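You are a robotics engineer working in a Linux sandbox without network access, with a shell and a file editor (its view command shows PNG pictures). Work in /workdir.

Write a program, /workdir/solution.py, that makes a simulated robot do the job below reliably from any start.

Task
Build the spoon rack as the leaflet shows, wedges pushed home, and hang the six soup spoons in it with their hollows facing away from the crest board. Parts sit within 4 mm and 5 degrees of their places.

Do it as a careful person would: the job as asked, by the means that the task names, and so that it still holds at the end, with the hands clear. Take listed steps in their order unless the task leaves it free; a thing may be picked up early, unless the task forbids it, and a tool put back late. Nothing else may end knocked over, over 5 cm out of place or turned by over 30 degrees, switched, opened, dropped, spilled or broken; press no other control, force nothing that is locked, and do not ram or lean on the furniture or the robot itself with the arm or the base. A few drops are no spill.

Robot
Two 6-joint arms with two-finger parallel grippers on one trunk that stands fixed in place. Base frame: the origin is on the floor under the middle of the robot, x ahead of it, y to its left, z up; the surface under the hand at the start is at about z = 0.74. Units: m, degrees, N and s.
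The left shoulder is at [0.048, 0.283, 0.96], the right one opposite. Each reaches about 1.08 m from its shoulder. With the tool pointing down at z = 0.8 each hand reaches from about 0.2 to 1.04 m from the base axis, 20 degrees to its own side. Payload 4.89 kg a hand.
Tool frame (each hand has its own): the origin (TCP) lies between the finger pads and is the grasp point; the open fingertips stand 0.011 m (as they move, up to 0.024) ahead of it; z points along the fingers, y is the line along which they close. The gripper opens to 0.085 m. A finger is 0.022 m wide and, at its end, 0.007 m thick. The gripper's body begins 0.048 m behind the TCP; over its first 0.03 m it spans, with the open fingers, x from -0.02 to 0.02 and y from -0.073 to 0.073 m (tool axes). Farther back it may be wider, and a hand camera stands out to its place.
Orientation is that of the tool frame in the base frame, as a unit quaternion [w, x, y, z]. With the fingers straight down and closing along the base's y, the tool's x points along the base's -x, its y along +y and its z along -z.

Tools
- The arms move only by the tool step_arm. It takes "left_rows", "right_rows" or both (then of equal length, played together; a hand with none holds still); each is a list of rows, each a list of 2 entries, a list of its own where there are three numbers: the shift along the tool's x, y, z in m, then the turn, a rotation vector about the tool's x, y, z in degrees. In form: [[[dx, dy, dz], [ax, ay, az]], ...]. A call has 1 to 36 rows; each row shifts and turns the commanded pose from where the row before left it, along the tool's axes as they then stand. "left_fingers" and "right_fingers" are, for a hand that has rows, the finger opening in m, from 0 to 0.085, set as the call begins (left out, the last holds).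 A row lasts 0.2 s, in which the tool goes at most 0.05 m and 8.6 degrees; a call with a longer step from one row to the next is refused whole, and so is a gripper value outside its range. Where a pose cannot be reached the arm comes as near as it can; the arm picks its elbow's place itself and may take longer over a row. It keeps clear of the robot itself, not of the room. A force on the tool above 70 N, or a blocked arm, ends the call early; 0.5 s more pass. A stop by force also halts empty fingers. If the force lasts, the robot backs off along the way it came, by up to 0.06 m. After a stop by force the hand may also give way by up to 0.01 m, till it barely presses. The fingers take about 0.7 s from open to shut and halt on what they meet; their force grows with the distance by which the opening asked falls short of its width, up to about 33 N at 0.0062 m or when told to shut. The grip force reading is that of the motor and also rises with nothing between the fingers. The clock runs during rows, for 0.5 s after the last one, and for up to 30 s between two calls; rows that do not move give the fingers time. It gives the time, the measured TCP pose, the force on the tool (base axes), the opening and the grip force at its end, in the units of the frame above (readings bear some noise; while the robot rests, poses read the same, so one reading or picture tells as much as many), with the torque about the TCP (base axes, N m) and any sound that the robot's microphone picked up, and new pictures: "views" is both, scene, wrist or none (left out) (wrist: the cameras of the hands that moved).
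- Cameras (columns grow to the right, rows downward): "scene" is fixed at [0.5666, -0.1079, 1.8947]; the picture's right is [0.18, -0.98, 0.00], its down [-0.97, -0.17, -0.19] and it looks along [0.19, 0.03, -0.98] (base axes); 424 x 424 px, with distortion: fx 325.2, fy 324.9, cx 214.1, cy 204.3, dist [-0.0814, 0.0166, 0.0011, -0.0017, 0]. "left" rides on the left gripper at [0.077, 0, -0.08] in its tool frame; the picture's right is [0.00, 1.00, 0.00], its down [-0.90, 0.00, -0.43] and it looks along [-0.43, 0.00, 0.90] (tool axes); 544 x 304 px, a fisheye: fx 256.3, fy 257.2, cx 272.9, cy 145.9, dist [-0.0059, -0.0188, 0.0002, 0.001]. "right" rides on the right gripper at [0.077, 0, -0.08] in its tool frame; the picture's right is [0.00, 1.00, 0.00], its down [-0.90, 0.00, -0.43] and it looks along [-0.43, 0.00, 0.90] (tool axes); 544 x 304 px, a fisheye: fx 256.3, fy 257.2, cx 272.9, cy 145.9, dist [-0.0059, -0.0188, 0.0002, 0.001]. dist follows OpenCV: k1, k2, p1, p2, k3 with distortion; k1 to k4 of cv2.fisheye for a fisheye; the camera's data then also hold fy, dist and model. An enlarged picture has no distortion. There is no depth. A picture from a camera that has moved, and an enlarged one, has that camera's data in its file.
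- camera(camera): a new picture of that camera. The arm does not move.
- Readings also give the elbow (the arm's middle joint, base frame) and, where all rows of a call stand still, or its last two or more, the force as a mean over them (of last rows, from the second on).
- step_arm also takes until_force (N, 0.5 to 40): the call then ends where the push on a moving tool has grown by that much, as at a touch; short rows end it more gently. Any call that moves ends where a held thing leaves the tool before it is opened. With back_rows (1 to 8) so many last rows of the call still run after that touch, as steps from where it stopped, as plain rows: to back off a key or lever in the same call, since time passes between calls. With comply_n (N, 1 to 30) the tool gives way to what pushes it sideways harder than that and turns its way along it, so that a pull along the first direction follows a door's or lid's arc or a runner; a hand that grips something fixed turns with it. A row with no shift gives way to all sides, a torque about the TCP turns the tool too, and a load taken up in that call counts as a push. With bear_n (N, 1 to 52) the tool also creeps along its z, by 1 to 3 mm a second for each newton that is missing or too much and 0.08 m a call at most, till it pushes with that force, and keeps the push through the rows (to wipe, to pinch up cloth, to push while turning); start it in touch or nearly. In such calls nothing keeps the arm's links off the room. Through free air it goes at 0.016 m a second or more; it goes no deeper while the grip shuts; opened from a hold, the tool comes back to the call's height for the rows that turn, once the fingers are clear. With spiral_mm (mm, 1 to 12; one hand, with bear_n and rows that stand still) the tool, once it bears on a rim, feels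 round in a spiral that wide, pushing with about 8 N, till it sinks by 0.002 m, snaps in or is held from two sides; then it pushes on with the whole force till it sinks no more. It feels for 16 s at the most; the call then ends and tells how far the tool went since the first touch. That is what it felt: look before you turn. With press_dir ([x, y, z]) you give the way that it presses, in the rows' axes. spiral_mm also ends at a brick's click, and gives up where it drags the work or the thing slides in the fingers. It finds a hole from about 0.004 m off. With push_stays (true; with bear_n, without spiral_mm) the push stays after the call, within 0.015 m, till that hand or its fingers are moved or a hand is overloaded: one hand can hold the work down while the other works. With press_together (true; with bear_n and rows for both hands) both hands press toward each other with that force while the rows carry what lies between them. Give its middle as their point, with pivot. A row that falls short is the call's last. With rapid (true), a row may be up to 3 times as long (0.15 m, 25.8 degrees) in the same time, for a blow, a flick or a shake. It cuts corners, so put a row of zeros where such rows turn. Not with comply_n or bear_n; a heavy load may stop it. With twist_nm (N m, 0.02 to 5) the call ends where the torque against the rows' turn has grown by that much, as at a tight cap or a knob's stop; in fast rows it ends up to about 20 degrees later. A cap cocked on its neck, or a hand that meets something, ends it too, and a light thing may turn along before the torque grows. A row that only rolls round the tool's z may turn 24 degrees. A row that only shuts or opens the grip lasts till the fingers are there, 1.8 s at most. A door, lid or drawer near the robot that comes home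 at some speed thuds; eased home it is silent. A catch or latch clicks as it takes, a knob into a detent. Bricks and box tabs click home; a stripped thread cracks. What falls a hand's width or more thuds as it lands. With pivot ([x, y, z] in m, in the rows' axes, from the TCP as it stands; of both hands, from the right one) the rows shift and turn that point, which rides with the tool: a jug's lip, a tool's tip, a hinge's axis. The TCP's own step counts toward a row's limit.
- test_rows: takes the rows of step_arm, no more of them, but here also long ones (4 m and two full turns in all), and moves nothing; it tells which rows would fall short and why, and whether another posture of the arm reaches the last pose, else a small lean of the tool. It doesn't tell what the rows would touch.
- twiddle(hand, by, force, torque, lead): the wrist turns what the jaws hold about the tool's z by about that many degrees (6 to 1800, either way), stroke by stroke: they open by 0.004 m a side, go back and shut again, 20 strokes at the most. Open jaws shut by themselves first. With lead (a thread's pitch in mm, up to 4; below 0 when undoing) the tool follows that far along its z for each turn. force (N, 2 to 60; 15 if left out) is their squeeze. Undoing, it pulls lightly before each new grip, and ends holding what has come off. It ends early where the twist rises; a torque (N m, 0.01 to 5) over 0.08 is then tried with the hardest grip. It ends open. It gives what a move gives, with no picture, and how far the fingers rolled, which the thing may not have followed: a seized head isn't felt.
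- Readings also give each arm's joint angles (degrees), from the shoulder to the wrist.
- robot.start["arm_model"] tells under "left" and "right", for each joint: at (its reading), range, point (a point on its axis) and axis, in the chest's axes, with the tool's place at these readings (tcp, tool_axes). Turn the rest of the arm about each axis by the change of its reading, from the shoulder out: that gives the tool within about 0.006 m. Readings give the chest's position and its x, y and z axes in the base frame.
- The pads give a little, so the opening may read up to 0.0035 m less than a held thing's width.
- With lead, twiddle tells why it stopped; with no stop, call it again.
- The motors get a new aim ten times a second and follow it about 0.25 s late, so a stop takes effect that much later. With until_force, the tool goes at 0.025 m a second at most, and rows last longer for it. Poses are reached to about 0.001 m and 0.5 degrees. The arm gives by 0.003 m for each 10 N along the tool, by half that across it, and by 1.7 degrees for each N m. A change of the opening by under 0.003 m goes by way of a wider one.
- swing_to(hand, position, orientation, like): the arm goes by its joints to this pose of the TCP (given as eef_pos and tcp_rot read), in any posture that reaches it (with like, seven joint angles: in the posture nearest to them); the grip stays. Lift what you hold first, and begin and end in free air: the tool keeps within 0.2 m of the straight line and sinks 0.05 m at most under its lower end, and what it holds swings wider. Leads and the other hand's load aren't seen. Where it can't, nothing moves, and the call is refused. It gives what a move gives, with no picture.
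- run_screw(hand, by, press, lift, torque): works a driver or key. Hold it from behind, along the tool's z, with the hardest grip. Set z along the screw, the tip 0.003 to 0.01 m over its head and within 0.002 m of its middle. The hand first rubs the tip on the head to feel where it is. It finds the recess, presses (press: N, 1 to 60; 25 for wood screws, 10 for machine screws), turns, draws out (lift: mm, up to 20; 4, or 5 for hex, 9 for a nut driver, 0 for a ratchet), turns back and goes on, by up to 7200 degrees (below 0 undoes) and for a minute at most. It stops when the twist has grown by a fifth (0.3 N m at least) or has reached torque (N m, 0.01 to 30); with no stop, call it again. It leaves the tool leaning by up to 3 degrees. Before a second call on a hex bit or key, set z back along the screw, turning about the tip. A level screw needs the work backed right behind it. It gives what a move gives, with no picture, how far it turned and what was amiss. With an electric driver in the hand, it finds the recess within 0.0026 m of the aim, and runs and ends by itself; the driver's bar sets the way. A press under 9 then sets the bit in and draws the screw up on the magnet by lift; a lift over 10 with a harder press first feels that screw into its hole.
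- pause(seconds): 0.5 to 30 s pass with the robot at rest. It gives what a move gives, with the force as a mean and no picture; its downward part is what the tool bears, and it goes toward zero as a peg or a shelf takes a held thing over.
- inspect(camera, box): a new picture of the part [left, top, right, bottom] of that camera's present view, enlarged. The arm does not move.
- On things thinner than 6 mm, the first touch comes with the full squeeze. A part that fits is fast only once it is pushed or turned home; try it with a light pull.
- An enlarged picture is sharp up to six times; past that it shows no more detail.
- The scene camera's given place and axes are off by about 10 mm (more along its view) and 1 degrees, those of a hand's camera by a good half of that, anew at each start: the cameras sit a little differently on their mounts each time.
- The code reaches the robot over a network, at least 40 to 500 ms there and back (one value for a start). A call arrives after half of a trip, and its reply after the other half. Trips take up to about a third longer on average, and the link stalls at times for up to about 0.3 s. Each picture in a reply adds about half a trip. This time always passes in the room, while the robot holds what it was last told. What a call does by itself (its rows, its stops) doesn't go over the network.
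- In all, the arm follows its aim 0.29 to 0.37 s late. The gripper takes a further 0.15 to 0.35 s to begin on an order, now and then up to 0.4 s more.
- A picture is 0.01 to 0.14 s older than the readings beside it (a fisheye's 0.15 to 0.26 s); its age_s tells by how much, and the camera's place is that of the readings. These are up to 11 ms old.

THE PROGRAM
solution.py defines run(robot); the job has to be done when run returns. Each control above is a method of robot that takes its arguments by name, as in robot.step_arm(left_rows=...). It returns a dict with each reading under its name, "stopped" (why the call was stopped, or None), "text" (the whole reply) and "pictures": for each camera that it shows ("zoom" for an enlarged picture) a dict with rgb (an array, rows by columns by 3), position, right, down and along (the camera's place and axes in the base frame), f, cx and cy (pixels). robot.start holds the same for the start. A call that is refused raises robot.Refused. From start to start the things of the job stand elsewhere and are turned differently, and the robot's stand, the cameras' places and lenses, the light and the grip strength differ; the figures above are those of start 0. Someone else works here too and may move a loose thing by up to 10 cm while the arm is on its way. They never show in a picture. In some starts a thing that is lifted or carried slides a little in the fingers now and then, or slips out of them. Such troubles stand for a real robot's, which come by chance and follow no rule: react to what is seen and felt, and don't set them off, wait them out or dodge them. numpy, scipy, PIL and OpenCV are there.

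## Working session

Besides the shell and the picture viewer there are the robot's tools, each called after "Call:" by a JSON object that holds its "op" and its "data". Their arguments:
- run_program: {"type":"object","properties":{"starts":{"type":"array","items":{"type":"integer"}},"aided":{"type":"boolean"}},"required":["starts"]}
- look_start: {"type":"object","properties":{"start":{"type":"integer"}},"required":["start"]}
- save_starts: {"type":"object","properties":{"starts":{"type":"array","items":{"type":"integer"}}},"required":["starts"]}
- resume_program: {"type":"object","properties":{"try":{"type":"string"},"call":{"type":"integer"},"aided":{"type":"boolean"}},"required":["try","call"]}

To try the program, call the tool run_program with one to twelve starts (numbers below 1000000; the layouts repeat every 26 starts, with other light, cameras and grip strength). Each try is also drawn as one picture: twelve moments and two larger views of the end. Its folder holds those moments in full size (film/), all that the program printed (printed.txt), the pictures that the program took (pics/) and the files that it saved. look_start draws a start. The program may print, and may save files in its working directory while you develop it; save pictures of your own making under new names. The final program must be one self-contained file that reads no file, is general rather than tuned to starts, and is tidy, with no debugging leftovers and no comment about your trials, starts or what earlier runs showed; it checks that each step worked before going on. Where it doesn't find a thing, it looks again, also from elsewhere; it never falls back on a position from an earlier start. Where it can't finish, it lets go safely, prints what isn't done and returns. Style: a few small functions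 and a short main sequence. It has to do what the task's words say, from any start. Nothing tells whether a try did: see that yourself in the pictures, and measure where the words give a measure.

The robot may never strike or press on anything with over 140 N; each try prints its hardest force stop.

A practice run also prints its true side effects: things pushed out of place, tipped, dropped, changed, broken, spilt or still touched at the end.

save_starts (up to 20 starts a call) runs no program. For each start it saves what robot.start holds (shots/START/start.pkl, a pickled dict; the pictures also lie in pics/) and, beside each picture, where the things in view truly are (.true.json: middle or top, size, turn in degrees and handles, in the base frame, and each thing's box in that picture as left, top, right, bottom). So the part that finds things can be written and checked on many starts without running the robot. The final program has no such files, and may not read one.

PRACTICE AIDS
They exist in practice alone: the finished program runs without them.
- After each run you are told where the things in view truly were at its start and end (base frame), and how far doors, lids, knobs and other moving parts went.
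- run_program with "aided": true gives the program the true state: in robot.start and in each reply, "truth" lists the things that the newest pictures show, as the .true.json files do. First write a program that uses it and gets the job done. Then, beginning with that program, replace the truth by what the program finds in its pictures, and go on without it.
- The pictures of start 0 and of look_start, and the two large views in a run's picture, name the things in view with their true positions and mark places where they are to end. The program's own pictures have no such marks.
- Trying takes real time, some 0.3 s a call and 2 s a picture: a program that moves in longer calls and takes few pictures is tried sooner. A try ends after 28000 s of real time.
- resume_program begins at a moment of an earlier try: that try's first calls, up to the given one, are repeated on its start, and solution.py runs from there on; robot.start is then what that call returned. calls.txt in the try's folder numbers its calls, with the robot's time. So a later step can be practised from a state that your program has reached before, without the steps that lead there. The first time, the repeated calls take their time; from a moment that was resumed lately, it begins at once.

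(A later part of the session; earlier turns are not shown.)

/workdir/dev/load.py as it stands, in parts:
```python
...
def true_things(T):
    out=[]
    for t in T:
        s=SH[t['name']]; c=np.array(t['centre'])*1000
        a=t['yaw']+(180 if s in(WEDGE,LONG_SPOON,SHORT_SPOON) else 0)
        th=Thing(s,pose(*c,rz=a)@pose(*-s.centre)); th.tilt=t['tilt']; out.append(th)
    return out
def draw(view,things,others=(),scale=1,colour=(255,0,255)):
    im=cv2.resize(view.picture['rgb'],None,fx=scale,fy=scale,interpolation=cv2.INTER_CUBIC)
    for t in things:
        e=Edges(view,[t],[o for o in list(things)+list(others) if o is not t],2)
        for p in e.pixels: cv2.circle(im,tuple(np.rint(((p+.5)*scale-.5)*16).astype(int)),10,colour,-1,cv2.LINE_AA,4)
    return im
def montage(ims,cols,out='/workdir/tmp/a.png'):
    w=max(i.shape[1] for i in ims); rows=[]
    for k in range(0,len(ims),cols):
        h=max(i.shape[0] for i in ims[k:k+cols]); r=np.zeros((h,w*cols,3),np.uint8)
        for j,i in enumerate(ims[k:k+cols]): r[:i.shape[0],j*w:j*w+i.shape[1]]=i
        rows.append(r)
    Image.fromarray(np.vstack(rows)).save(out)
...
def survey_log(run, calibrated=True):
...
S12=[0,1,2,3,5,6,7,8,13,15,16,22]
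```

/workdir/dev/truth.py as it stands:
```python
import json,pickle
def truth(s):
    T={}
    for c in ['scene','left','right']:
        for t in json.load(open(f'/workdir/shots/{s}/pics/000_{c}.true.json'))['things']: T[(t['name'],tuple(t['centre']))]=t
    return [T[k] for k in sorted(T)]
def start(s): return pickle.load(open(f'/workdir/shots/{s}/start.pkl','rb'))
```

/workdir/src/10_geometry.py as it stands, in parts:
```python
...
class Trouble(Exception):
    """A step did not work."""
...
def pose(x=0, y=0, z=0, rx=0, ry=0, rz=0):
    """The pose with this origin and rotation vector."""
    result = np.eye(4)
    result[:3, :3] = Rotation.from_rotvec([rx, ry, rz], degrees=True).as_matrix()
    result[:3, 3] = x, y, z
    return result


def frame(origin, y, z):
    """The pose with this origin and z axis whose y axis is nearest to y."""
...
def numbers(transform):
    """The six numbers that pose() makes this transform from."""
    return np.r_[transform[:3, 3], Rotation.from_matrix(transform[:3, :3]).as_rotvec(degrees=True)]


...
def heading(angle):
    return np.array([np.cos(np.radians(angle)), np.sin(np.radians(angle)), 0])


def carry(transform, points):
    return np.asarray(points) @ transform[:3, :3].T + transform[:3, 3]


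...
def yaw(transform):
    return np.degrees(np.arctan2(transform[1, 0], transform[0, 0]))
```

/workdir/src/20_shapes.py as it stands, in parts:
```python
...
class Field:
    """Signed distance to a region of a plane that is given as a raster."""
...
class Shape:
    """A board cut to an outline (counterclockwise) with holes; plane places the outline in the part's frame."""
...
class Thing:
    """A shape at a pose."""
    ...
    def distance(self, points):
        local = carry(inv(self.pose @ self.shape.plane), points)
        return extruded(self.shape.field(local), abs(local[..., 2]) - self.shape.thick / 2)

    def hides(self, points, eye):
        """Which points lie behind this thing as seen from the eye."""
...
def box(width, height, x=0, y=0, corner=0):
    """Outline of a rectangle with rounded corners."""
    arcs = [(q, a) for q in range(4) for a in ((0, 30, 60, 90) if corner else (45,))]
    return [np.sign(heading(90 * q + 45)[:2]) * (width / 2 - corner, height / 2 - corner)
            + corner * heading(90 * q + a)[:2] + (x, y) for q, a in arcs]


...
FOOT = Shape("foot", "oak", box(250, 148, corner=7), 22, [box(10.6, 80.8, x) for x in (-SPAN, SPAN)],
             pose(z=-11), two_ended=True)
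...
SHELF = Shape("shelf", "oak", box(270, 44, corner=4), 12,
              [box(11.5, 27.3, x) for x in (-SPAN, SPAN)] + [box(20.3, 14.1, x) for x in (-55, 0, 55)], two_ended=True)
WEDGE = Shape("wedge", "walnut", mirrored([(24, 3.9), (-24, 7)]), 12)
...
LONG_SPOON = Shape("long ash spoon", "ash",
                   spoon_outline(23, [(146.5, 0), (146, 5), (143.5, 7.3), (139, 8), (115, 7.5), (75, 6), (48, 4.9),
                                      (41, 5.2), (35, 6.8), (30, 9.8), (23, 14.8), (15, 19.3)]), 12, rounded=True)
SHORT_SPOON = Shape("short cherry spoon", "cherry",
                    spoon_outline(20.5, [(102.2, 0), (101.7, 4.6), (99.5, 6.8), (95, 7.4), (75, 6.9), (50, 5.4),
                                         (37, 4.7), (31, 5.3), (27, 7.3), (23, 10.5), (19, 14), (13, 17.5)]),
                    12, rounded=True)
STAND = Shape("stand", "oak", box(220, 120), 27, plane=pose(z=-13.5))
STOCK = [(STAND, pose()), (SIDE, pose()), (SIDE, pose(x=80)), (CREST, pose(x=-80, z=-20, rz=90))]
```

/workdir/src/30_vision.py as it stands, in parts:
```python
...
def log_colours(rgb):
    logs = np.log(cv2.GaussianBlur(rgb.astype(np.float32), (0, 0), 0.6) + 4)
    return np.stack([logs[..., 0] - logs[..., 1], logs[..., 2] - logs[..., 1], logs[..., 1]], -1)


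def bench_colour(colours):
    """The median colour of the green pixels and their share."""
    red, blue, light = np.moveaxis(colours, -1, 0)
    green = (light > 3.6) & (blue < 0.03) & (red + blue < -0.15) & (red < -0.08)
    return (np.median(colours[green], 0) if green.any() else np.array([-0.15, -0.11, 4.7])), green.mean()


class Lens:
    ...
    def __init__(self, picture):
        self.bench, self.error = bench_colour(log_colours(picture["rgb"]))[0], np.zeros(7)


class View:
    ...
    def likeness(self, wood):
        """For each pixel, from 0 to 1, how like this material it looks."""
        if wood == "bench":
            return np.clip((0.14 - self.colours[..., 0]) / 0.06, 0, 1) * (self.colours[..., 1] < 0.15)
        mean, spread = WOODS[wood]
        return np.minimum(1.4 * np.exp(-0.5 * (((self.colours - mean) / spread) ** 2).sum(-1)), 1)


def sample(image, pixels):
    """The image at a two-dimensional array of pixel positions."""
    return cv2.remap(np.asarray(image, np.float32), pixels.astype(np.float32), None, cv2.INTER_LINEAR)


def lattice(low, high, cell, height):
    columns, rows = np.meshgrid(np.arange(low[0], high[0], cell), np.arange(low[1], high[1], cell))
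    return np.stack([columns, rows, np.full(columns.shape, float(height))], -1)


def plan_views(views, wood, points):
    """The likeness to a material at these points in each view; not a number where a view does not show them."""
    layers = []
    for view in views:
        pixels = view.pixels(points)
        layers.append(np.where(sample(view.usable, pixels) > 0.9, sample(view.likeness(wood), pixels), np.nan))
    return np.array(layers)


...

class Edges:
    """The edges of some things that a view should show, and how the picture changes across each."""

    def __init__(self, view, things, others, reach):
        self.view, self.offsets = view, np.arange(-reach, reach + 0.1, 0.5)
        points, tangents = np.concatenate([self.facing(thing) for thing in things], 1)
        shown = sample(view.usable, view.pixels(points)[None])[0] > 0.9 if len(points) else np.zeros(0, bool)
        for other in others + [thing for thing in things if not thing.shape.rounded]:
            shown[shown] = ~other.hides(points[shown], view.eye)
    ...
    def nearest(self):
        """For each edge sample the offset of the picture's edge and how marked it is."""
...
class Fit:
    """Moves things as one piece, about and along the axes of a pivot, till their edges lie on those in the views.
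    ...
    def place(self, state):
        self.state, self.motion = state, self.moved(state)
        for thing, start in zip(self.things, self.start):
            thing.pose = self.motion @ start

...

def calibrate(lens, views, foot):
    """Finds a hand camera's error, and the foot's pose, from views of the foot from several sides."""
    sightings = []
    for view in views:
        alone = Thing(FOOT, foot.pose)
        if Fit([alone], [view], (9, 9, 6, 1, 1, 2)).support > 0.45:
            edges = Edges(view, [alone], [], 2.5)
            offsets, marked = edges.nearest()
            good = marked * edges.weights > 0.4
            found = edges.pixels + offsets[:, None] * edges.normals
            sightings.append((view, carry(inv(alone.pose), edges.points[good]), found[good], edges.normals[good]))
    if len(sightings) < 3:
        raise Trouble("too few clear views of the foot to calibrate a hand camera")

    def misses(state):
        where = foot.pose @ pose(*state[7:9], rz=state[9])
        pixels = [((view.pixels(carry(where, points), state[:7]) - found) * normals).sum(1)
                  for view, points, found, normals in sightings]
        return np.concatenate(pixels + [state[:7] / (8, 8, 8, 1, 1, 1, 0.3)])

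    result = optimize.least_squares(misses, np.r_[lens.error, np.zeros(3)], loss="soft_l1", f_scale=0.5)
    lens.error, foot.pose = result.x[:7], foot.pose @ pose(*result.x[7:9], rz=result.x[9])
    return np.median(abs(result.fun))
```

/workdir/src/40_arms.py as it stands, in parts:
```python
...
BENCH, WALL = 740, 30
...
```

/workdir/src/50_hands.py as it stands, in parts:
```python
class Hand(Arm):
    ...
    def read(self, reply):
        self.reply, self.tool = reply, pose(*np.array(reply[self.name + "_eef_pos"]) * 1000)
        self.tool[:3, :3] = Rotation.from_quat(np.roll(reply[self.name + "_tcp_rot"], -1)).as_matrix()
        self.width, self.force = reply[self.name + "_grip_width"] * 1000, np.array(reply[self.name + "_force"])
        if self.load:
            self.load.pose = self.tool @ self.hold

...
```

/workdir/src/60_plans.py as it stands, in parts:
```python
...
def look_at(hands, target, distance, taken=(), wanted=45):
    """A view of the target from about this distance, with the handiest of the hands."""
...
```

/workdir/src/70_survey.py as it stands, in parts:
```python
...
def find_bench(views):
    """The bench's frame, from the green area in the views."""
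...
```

View /workdir/tmp/a.png

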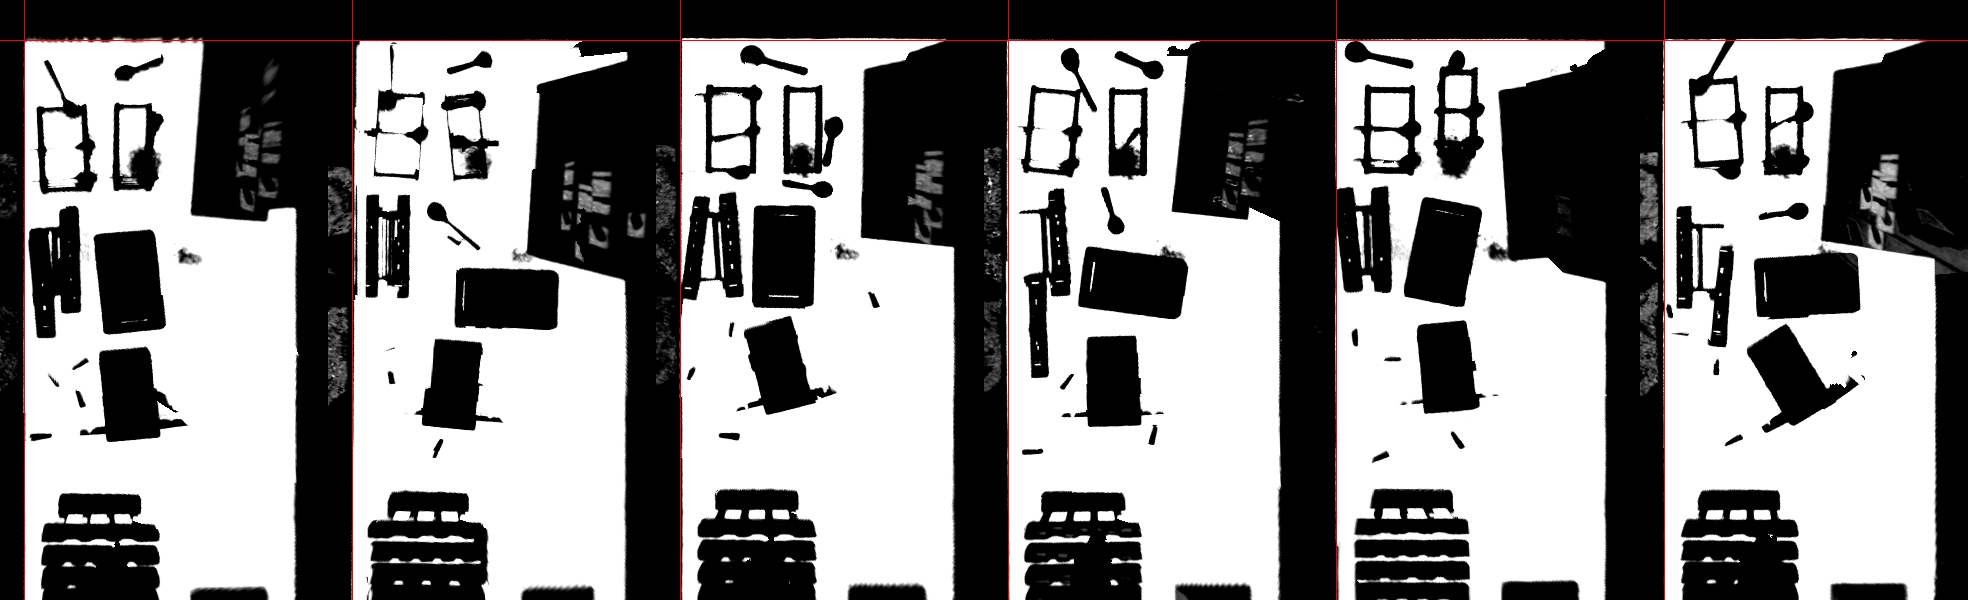

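```bash
cd /workdir
cat > tmp/c3.py <<'P'
exec(open('/workdir/dev/load.py').read())
def plan_view(views, values, points):
    total, weight = 0, 1e-12
    for view in views:
        pixels = view.pixels(points)
        trust = (sample(view.usable, pixels) > 0.9) * (300 / norm(points - view.eye, axis=-1)) ** 6
        v=sample(values(view), pixels)
        if v.ndim==3: trust=trust[...,None]
        total, weight = total + trust * v, weight + trust
    return total / weight
ims=[]
for s in map(int,sys.argv[1:]):
    room,V=survey_log(f'014_start{s}'); room.bench=find_bench(V[2:9])
    pts = lambda h: carry(room.bench, lattice((0, 0), (560, 1150), 2, h))
    ims.append(plan_view(V[2:9],lambda v:v.picture['rgb'],pts(13)).astype(np.uint8))
    ims.append((np.dstack([plan_view(V[2:9],lambda v:v.likeness(w),pts(h)) for w,h in (('cherry',22),('ash',22),('walnut',13))])*255).astype(np.uint8))
montage(ims,6)
P
python tmp/c3.py 0 2 3 15 16 22
```

```text
(no output)
```

View /workdir/tmp/a.png

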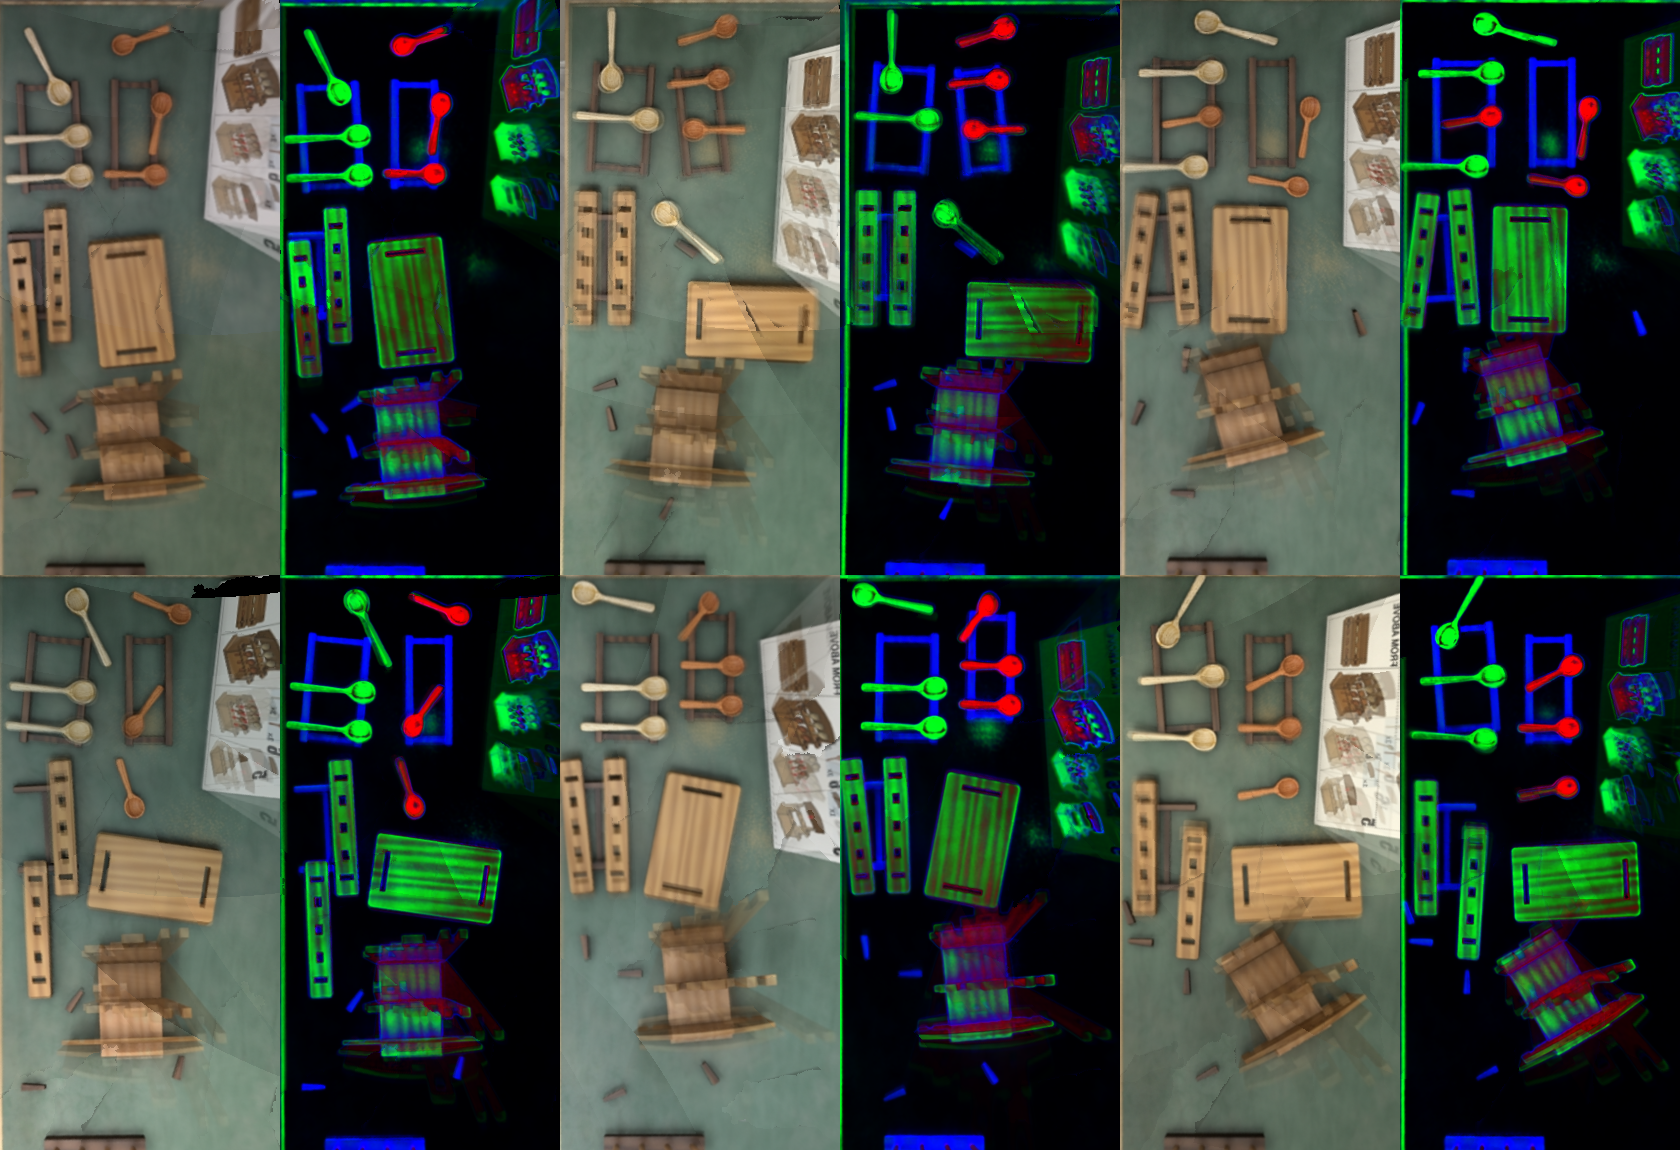

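```bash
cd /workdir && python - <<'P'
s=open('src/30_vision.py').read()
i=s.index('def plan_views('); j=s.index('class Edges:')
s=s[:i]+'''def plan_view(views, wood, points, hiding=()):
    """The likeness to a material at these points, mostly from the nearest view; -1 where no view shows them."""
    total, weight = np.zeros((2,) + points.shape[:2])
    for view in views:
        pixels, far = view.pixels(points), norm(points - view.eye, axis=-1)
        shown = (sample(view.usable, pixels) > 0.9) & (far < 800)
        for thing in hiding:
            shown[shown] = ~thing.hides(points[shown], view.eye)
        trust = shown * (300 / far) ** 6
        total, weight = total + trust * sample(view.likeness(wood), pixels), weight + trust
    return np.where(weight > 0, total / np.maximum(weight, 1e-9), -1)


def matches(shape, image, cell):
    """Places in a plan view where the shape's outline fits, the best first: the score up to 1, x, y and angle."""
    half = int((shape.radius + 12) / cell)
    points = lattice((-half * cell,) * 2, ((half + 0.5) * cell,) * 2, cell, 0)
    middle, image = (shape.low + shape.high) / 2, np.pad(np.abs(image) * np.where(image < 0, 0.3, 1), half)
    best, angles = -1.0, 0.0
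    for angle in np.arange(0, 360, 7.5 if shape.radius < 40 else 4):
        away = shape.field(carry(pose(*middle, rz=-angle), points))
        inside, border = away < 0, (away > 1.5) & (away < 11)
        score = cv2.matchTemplate(np.float32(image), np.float32(inside / inside.sum() - border / border.sum()), cv2.TM_CCORR)
        best, angles = np.maximum(score, best), np.where(score > best, angle, angles)
    peaks = np.argwhere((best == ndimage.maximum_filter(best, int(22 / cell))) & (best > 0.25))
    return sorted([(best[row, column], column * cell, row * cell, angles[row, column]) for row, column in peaks])[::-1]


'''+s[j:]
s=s.replace('''            return np.clip((0.14 - self.colours[..., 0]) / 0.06, 0, 1) * (self.colours[..., 1] < 0.15)
        mean''','''            return (abs(self.colours) < (0.09, 0.1, 1)).all(-1)
        mean''')
i=s.index('def calibrate(')
s=s[:i]+'''def calibrate(views, foot):
    """Finds the errors of the hand cameras, and the foot's pose, from views of the foot from many sides."""
    sightings = []
    for view in views:
        alone = Thing(FOOT, foot.pose)
        if Fit([alone], [view], (9, 9, 6, 1, 1, 2)).support > 0.45:
            edges = Edges(view, [alone], [], 2.5)
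            offsets, marked = edges.nearest()
            good = marked * edges.weights > 0.4
            found = edges.pixels + offsets[:, None] * edges.normals
            sightings.append((view, carry(inv(alone.pose), edges.points[good]), found[good], edges.normals[good]))
    lenses = list(dict.fromkeys(view.lens for view in views))

    def misses(state):
        where, errors = foot.pose @ pose(*state[:2], rz=state[2]), state[3:].reshape(-1, 7)
        pixels = [((view.pixels(carry(where, points), errors[lenses.index(view.lens)]) - found) * normals).sum(1)
                  for view, points, found, normals in sightings]
        return np.concatenate(pixels + [(errors / (5, 5, 5, 0.6, 0.6, 0.6, 0.15)).ravel()])

    start = np.concatenate([np.zeros(3)] + [lens.error for lens in lenses])
    result = optimize.least_squares(misses, start, loss="soft_l1", f_scale=0.5)
    foot.pose = foot.pose @ pose(*result.x[:2], rz=result.x[2])
    for lens, error in zip(lenses, result.x[3:].reshape(-1, 7)):
        lens.error, lens.calibrated = error, sum(view.lens is lens for view, *_ in sightings) >= 4
    return np.median(abs(result.fun))
'''
s=s.replace('''        self.bench, self.error = bench_colour(log_colours(picture["rgb"]))[0], np.zeros(7)''','''        self.bench, self.error, self.calibrated = bench_colour(log_colours(picture["rgb"]))[0], np.zeros(7), False''')
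open('src/30_vision.py','w').write(s)
P
cat > tmp/c4.py <<'P'
exec(open('/workdir/dev/load.py').read())
# calibration variants; metric: residual of all things' fitted places in overview views vs truth
for s in S12:
    room,V=survey_log(f'014_start{s}',False)
    T=true_things(truth(s)); foot=[t for t in T if t.shape is FOOT][0]; n=9+5*len({v.hand for v in V[9:19] if np.abs(v.lens.true).sum()>0})
    out=[]
    for name,vs in (('close',V[9:n]),('all',V[2:n])):
        for v in V: v.lens.error=np.zeros(7)
        f=Thing(FOOT,foot.pose); r=calibrate(vs,f); r=calibrate(vs,f)
        res=[]
        for t in T:
            if t.shape in (SHELF,WEDGE,LONG_SPOON,SHORT_SPOON) and t.tilt==0:
                near=sorted(V[2:9],key=lambda v:norm(v.eye-t.centre))[:3]; c=Thing(t.shape,t.pose)
                F=Fit([c],near,(3,3,.01,.01,.01,3),[o for o in T if o is not t])
                if F.support>.5: res.append(c.centre-t.centre)
        res=np.array(res)[:,:2]
        print(s,name,'%.2f'%r,'%.2f'%yaw(f.pose),*[l.error for l in dict.fromkeys(v.lens for v in vs)],len(res),'rms %.2f'%np.sqrt((res**2).sum(1).mean()))
P
time python tmp/c4.py
```

```text
0 close 0.19 84.27 [-0.26 -3.08  5.25 -0.27 -0.24 -0.37  0.06] [ 6.72  3.33 -3.55 -0.04 -0.65  0.4  -0.35] 10 rms 1.04
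0 all 0.19 84.14 [ 6.63  3.12 -4.56 -0.09 -0.63  0.52  0.03] [-0.66 -2.57  5.83 -0.16 -0.15 -0.26 -0.18] 10 rms 0.90
1 close 0.16 -32.68 [ 0.63  3.81 -2.3   0.51 -0.35 -0.2  -0.45] [ 2.59  4.13 -9.44  0.27 -0.52 -0.02 -0.2 ] 10 rms 1.13
1 all 0.17 -32.65 [ 0.97  3.64 -3.56  0.45 -0.42 -0.24  0.05] [ 2.53  4.15 -9.85  0.27 -0.51 -0.05 -0.06] 10 rms 1.04
2 close 0.19 -178.48 [ 0.34 -0.11 -1.04 -0.02 -0.15  0.64  0.56] [ -1.66  -2.42 -16.32  -0.31   0.41  -0.19   0.4 ] 10 rms 1.93
2 all 0.18 -178.12 [ -1.8   -1.94 -16.29  -0.23   0.44  -0.59   0.44] [-0.12  0.07 -0.4   0.02 -0.04  0.25  0.33] 10 rms 1.35
3 close 0.14 -88.72 [ 2.75 -4.99  0.13 -0.57  0.24 -0.14 -0.09] [ 6.51 -1.69 -4.41  0.18  0.36  0.09 -0.46] 10 rms 1.09
3 all 0.15 -88.92 [ 7.4  -2.1  -6.68  0.1   0.19  0.31  0.31] [ 2.54 -4.88  0.36 -0.56  0.28  0.05 -0.2 ] 10 rms 0.83
5 close 0.16 88.70 [-2.1   3.24 -6.64 -0.42  0.13  0.94 -0.13] [-4.34 -2.77 -1.29 -0.15 -0.08  0.28 -0.03] 9 rms 0.83
5 all 0.17 88.68 [-4.06 -2.89 -1.33 -0.18 -0.14  0.3  -0.01] [-2.1   3.32 -6.71 -0.41  0.13  0.96 -0.11] 9 rms 0.85
6 close 0.13 -85.68 [-0.08  6.07  3.42  0.81  0.18  0.13 -0.12] [ 1.74  0.57 -2.93 -0.91  0.1   0.18 -0.33] 10 rms 1.34
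6 all 0.14 -85.60 [ 1.89  0.34 -3.58 -0.96  0.07  0.05 -0.09] [0.18 5.66 2.69 0.72 0.12 0.08 0.17] 10 rms 1.11
7 close 0.16 -86.42 [ 6.51 -0.79 -4.89 -0.87 -0.   -0.25 -0.69] [-2.46  3.05 -4.05 -0.24  0.27  0.24 -0.73] 12 rms 1.26
7 all 0.17 -86.52 [-2.55  3.04 -5.93 -0.24  0.29  0.34 -0.03] [ 6.61 -1.48 -6.16 -1.03 -0.03 -0.13 -0.2 ] 12 rms 0.83
8 close 0.15 -90.09 [-1.92  3.7  -1.04  0.54  0.45  0.55 -1.06] [ 0.78  8.66  5.21  0.02 -0.21  0.03 -0.02] 10 rms 1.20
8 all 0.14 -90.01 [ 0.36  7.45  5.37 -0.22 -0.13 -0.01 -0.03] [-1.73  3.45 -2.22  0.48  0.4   0.48 -0.61] 10 rms 0.81
13 close 0.18 -133.47 [-3.06 -1.45 -8.08  0.25  0.76 -1.39  0.06] 9 rms 1.33
13 all 0.18 -133.88 [-2.6  -1.44 -8.63  0.24  0.67 -0.96  0.26] 9 rms 0.86
15 close 0.16 -171.93 [-1.92 -2.92 -6.78 -0.21 -0.3  -0.22 -0.45] [ 3.81 -4.8   1.89  0.59  0.39  0.67  0.02] 9 rms 1.12
15 all 0.15 -171.84 [ 4.36 -5.79  1.77  0.38  0.29  0.51  0.08] [-1.92 -3.08 -7.5  -0.25 -0.29 -0.27 -0.17] 9 rms 1.01
16 close 0.15 -33.77 [-0.28 -4.58 11.57  0.48  0.67  0.47  0.01] 11 rms 0.90
16 all 0.18 -33.83 [ 0.38 -4.74 11.46  0.44  0.52  0.5   0.09] 11 rms 0.79
22 close 0.15 -2.78 [ 2.92  2.07  5.66 -0.03  0.09 -0.18  0.06] [-4.12 -2.34  3.73  0.2  -0.01  0.75 -0.06] 9 rms 0.98
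22 all 0.15 -2.75 [-4.09 -2.74  3.47  0.1  -0.01  0.68  0.06] [ 2.79  1.93  5.18 -0.07  0.13 -0.18  0.27] 9 rms 0.92
real	3m48.515s
user	6m30.696s
sys	0m1.163s
```

```bash
cd /workdir && python - <<'P'
s=open('src/20_shapes.py').read()
s=s.replace('''STOCK = [''','''LEAFLET = Shape("leaflet", "paper", [(0, 0), (230, 0), (162, 249)], 425, plane=frame((0, 0, 0), Z, -Y))
LEAFLET_HEM = Shape("leaflet's hem", "paper", box(14, 425, 7), 1)
STOCK = [''')
open('src/20_shapes.py','w').write(s)
P
cat > src/70_survey.py <<'P'
# ---------------------------------------------------------------- finding things

CELL, CORNER, FAR_CORNER = 2, np.array([-40, -40]), np.array([700, 1400])
# For each shape the height of the outline over the bench, and how far a first guess of its pose may be off.
GUESSES = {FOOT: (22, (7, 7, 0.01, 0.01, 0.01, 2)), STAND: (27, (7, 7, 0.01, 0.01, 0.01, 3)),
           LEAFLET_HEM: (1, (8, 8, 0.01, 0.01, 0.01, 2)), SHELF: (22, (4, 4, 6, 2, 3, 2)), WEDGE: (12, (4, 4, 1, 1, 1, 5)),
           LONG_SPOON: (22, (4, 4, 6, 10, 5, 3)), SHORT_SPOON: (22, (4, 4, 6, 10, 6, 4))}


def find_bench(views, within):
    """The bench's frame, from the green area that the views show within this distance."""
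    points = lattice((-200, -1500), (1900, 1700), 5, BENCH)
    green = np.zeros(points.shape[:2], bool)
    for view in views:
        pixels = view.pixels(points)
        green |= (sample(view.usable * view.likeness("bench"), pixels) > 0.9) & (norm(points - view.eye, axis=-1) < within)
    green = ndimage.binary_opening(green, np.ones((4, 4)))
    if green.sum() < 4000:
        raise Trouble("the bench is not in view")
    labels = ndimage.label(ndimage.binary_dilation(green, iterations=6))[0] * green
    spots = points[labels == np.argmax(np.bincount(labels[green]))]
    hull = spots[spatial.ConvexHull(spots[:, :2]).vertices]
    turn = pose(rz=min(np.arange(-90, 90, 0.5), key=lambda angle: np.ptp(hull @ heading(angle))))
    return turn @ pose(*carry(inv(turn), hull).min(0))


def blanket(height):
    """A layer that covers the whole bench."""
    return Field(np.pad(np.ones((150, 70), bool), 1), (-10, -10), 10), height


def overview(room, offset=0):
    """Views of the bench from high above."""
    spots = zip(itertools.cycle((150 + offset, 400 - offset)), range(150, 1051, 150))
    return [look_at(room.hands, carry(room.bench, (x, y, 0)), 430) for x, y in spots]


def bench_points(room, level):
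    return carry(room.bench, lattice(CORNER, FAR_CORNER, CELL, level))


def variants(thing):
    """Poses that are easily mistaken for the thing's."""
    if thing.shape is WEDGE:
        return [thing.pose, thing.pose @ pose(rz=180)]
    if thing.shape.rounded:
        return [frame(thing.pose[:3, 3], np.cross(Z, thing.pose[:3, 0]), Z) @ pose(rx=roll) for roll in (0, 28, -28)]
    return [thing.pose]


def best_fit(room, things, views, starts, spread):
    """Fits things that lie together from each of several poses for the first of them; keeps the best fit."""
    parts, fits = [inv(things[0].pose) @ thing.pose for thing in things], []
    for start in starts:
        for thing, part in zip(things, parts):
            thing.pose = start @ part
        fits.append(Fit(things, views, spread, room.things))
    best = max(fits, key=lambda fit: fit.support)
    best.place(best.state)
    return best


def search(room, shape, views, tries):
    """Yields, the likeliest first, things of this shape that are not yet known, each with the support for it."""
    level, spread = GUESSES[shape]
    image = plan_view(views, shape.wood, bench_points(room, level), room.things)
    for score, x, y, angle in matches(shape, image, CELL)[:tries]:
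        where = room.bench @ pose(*CORNER + (x, y), level - shape.thick / 2, rz=angle) @ pose(*-shape.centre)
        things = [Thing(*part) for part in {STAND: STOCK, LEAFLET_HEM: [(LEAFLET, pose())]}.get(shape, [(shape, pose())])]
        for thing in things:
            thing.pose = where @ thing.pose
        starts = [where, where @ pose(rz=180)] if shape is STAND else variants(things[0])
        if shape is LEAFLET_HEM and where[:3, 0] @ room.bench[:3, 0] < 0:
            starts = [where @ pose(14, rz=180)]
        near = sorted(views, key=lambda view: norm(view.eye - things[0].centre))[:3]
        yield score, best_fit(room, things, near, starts, spread).support, things
P
cat > tmp/c5.py <<'P'
exec(open('/workdir/dev/load.py').read())
ims=[]
for s in map(int,sys.argv[1:]):
    room,V=survey_log(f'014_start{s}',False); T=true_things(truth(s)); O=V[2:9]; t0=time.time()
    room.bench=find_bench(O,800); b1=room.bench
    def show(shape,tries,keep):
        found=list(search(room,shape,O,tries)); out=[]
        for score,sup,th in found:
            t=th[1] if shape is STAND else th[0]
            c=[u for u in T if u.shape is t.shape]
            u=min(c,key=lambda u:norm(u.centre-t.centre)) if c else None
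            d=norm(u.centre-t.centre) if u else 0
            out.append('%.2f/%.2f%s'%(score,sup,'*(%.0f,%.0f)'%(d,(yaw(t.pose)-yaw(u.pose)+180)%360-180) if u and d<25 else ''))
        print(s,shape.name,' '.join(out))
        for f in sorted(found,key=lambda f:-f[0]-f[1])[:keep]: room.things+=f[2]
    show(FOOT,3,1); show(STAND,3,1); show(LEAFLET_HEM,3,1)
    for v in V: v.lens.error=v.lens.true
    room.bench=find_bench(O,800); print('  bench',numbers(inv(room.bench)@b1)[[0,1,5]],room.bench[:2,3],yaw(room.bench))
    show(SHELF,4,2); show(LONG_SPOON,5,3); show(SHORT_SPOON,5,3); show(WEDGE,9,4); print('  time',time.time()-t0)
    ims.append(draw(O[1],room.things)); ims.append(draw(O[4],room.things))
montage(ims,4)
P
export OMP_NUM_THREADS=1 OPENBLAS_NUM_THREADS=1; python tmp/c5.py 0 2 3 16
```

```text
0 foot 0.68/0.38*(4,0) 0.55/0.36*(5,0) 0.53/0.35
0 stand 0.47/0.24 0.44/0.22 0.40/0.23
0 leaflet's hem 0.47/0.55 0.47/0.14 0.40/0.34
  bench [-5. -5.  0.] [ 640. -570.] 0.0
0 shelf 0.58/0.80*(1,-0) 0.52/0.63*(1,0) 0.47/0.56 0.45/0.47
0 long ash spoon 0.75/0.77*(2,0) 0.75/0.82*(3,-1) 0.69/0.77*(2,0) 0.45/0.44 0.44/0.61
0 short cherry spoon 0.80/0.80*(2,0) 0.74/0.81*(3,0) 0.69/0.89*(6,1) 0.61/0.51 0.51/0.42
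0 wedge 0.69/0.75*(1,2) 0.68/0.58 0.68/0.59 0.66/0.83*(1,-1) 0.64/0.54 0.62/0.71 0.62/0.65 0.61/0.76*(0,1) 0.59/0.70
  time 47.04545521736145
2 foot 0.55/0.59*(3,180) 0.45/0.42 0.42/0.27
2 stand 0.48/0.22 0.44/0.35 0.36/0.33
2 leaflet's hem 0.50/0.64 0.33/0.39 0.33/0.36
  bench [8.18 2.82 0.5 ] [ 631.79 -667.75] -0.5
2 shelf 0.46/0.66*(3,179) 0.39/0.51*(12,179) 0.37/0.53 0.36/0.47
2 long ash spoon 0.67/0.76*(3,-1) 0.66/0.60*(3,0) 0.47/0.53 0.45/0.57 0.45/0.56
2 short cherry spoon 0.69/0.63*(5,-1) 0.68/0.60*(4,-2) 0.62/0.58*(4,-1) 0.47/0.40 0.45/0.50*(17,22)
2 wedge 0.71/0.77*(2,-1) 0.70/0.68*(1,-1) 0.65/0.66 0.64/0.58 0.62/0.77*(3,-1) 0.61/0.57 0.60/0.67 0.56/0.55 0.55/0.44
  time 41.9910626411438
3 foot 0.51/0.46*(10,-180) 0.41/0.47*(8,-180) 0.37/0.26
3 stand 0.39/0.36 0.30/0.27 0.30/0.29
3 leaflet's hem 0.45/0.75 0.45/0.77 0.45/0.24
  bench [  5. -10.   0.] [ 590. -565.] 0.0
3 shelf 0.52/0.63*(2,1) 0.52/0.76*(1,0) 0.41/0.62 0.41/0.49
3 long ash spoon 0.79/0.86*(1,-0) 0.78/0.87*(3,-1) 0.68/0.76*(2,0) 0.45/0.58 0.45/0.59
3 short cherry spoon 0.66/0.79*(7,-0) 0.65/0.87*(3,-0) 0.57/0.84*(5,1) 0.47/0.61 0.47/0.49
3 wedge 0.83/0.82*(2,-0) 0.71/0.79*(1,-1) 0.71/0.83 0.70/0.59 0.69/0.67 0.68/0.76 0.68/0.81 0.66/0.73 0.65/0.70
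  time 49.81481981277466
16 foot 0.55/0.35*(12,-179) 0.42/0.25 0.39/0.26*(20,-179)
16 stand 0.38/0.27 0.37/0.25 0.37/0.26
16 leaflet's hem 0.45/0.56 0.43/0.59 0.33/0.19
  bench [ -1.33 -32.34   0.5 ] [782.5  52.5] 45.00000000000001
16 shelf 0.52/0.76*(2,-0) 0.49/0.76*(1,0) 0.40/0.59 0.39/0.67
16 long ash spoon 0.80/0.85*(1,-0) 0.78/0.74*(1,-0) 0.76/0.81*(3,0) 0.49/0.58 0.46/0.54
16 short cherry spoon 0.81/0.84*(1,0) 0.76/0.82*(0,-0) 0.73/0.79*(2,0) 0.52/0.58 0.51/0.47*(12,-16)
16 wedge 0.69/0.65 0.68/0.70 0.67/0.80*(2,-0) 0.66/0.77*(1,-1) 0.66/0.59 0.65/0.48 0.65/0.60 0.65/0.61 0.63/0.72
  time 49.1460280418396
```

View /workdir/tmp/a.png

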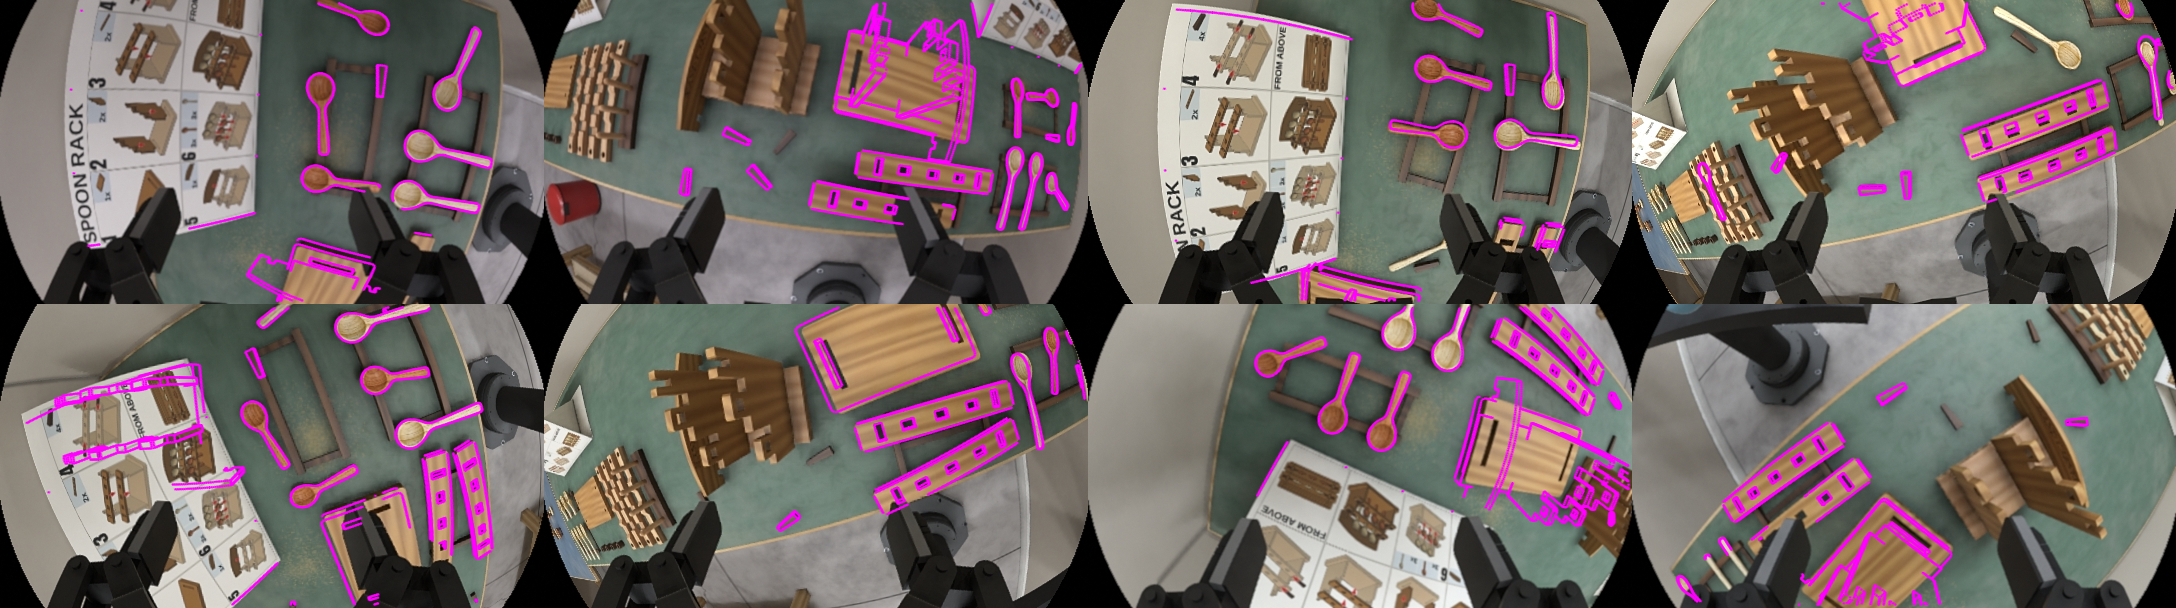

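```bash
cd /workdir && export OMP_NUM_THREADS=1 OPENBLAS_NUM_THREADS=1; cat > tmp/c6.py <<'P'
exec(open('/workdir/dev/load.py').read())
P={LONG_SPOON:[(0,0,0),(60,0,3),(90,0,3),(120,0,3)],SHORT_SPOON:[(0,0,0),(50,0,3),(80,0,3)],WEDGE:[(-14,0,6),(0,0,6)],FOOT:[(x,y,0) for x in(-60,0,60) for y in (-50,-20,10,40)],SHELF:[(x,y,6) for x in (-80,-28,28,80) for y in (-12,12)]}
R={k:[] for k in P}; B=[]
for s in S12:
    room,V=survey_log(f'014_start{s}'); T=true_things(truth(s))
    for v in V[2:]:
        for t in T:
            if t.shape in P and norm(t.centre-v.eye)<600:
                p=carry(t.pose,P[t.shape]); px=v.pixels(p)[None]; ok=sample(v.usable,px)[0]>.9
                for o in T:
                    if o is not t: ok&=~o.hides(p,v.eye)
                if ok.any(): R[t.shape].append(np.r_[np.median(sample(v.colours,px)[0][ok],0),s,v.index])
        g=v.colours[(v.colours[...,0]<.08)&(v.usable>0)&(v.colours[...,1]<.06)&(v.colours[...,2]>-1)]; B.append(np.median(g,0))
for k,r in R.items():
    r=np.array(r); print(k.name,len(r)); print(np.percentile(r[:,:3],[1,5,50,95,99],axis=0).T)
print(np.percentile(B,[1,5,50,95,99],axis=0).T)
r=np.array(R[LONG_SPOON]); 
for s in S12: print(s,np.median(r[r[:,3]==s,:3],0),np.median(np.array(R[FOOT])[np.array(R[FOOT])[:,3]==s,:3],0), r[r[:,3]==s,2].max().round(2))
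P
python tmp/c6.py
```

```text
long ash spoon 604
[[ 0.15  0.19  0.24  0.28  0.3 ]
 [-0.19 -0.14 -0.07 -0.03 -0.01]
 [-0.    0.2   0.61  0.82  0.86]]
short cherry spoon 607
[[ 0.42  0.48  0.56  0.62  0.64]
 [-0.42 -0.4  -0.35 -0.23 -0.19]
 [-0.53 -0.23  0.14  0.35  0.45]]
wedge 442
[[ 0.19  0.25  0.31  0.4   0.42]
 [-0.14 -0.11  0.    0.06  0.07]
 [-0.85 -0.66 -0.24 -0.02  0.07]]
foot 281
[[ 0.35  0.36  0.4   0.43  0.44]
 [-0.35 -0.34 -0.29 -0.18 -0.15]
 [-0.07  0.08  0.29  0.48  0.65]]
shelf 500
[[ 0.33  0.36  0.39  0.45  0.46]
 [-0.35 -0.34 -0.23 -0.16 -0.13]
 [-0.25 -0.05  0.26  0.48  0.56]]
[[-0.02 -0.02  0.01  0.03  0.05]
 [-0.02 -0.01 -0.    0.02  0.02]
 [-0.08 -0.03 -0.    0.01  0.03]]
0 [ 0.25 -0.07  0.64] [ 0.4  -0.28  0.28] 0.95
1 [ 0.25 -0.06  0.65] [ 0.41 -0.28  0.26] 0.87
2 [ 0.24 -0.07  0.56] [ 0.4  -0.32  0.29] 0.77
3 [ 0.24 -0.07  0.62] [ 0.39 -0.28  0.3 ] 0.8
5 [ 0.24 -0.07  0.59] [ 0.39 -0.27  0.3 ] 0.86
6 [ 0.23 -0.07  0.54] [ 0.38 -0.28  0.3 ] 0.7
7 [ 0.24 -0.07  0.64] [ 0.39 -0.29  0.29] 0.87
8 [ 0.24 -0.07  0.64] [ 0.39 -0.28  0.31] 0.85
13 [ 0.24 -0.07  0.64] [ 0.4  -0.29  0.27] 0.88
15 [ 0.24 -0.06  0.58] [ 0.39 -0.27  0.25] 0.82
16 [ 0.24 -0.06  0.65] [ 0.41 -0.29  0.32] 0.83
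22 [ 0.23 -0.08  0.6 ] [ 0.4  -0.33  0.27] 0.82
```

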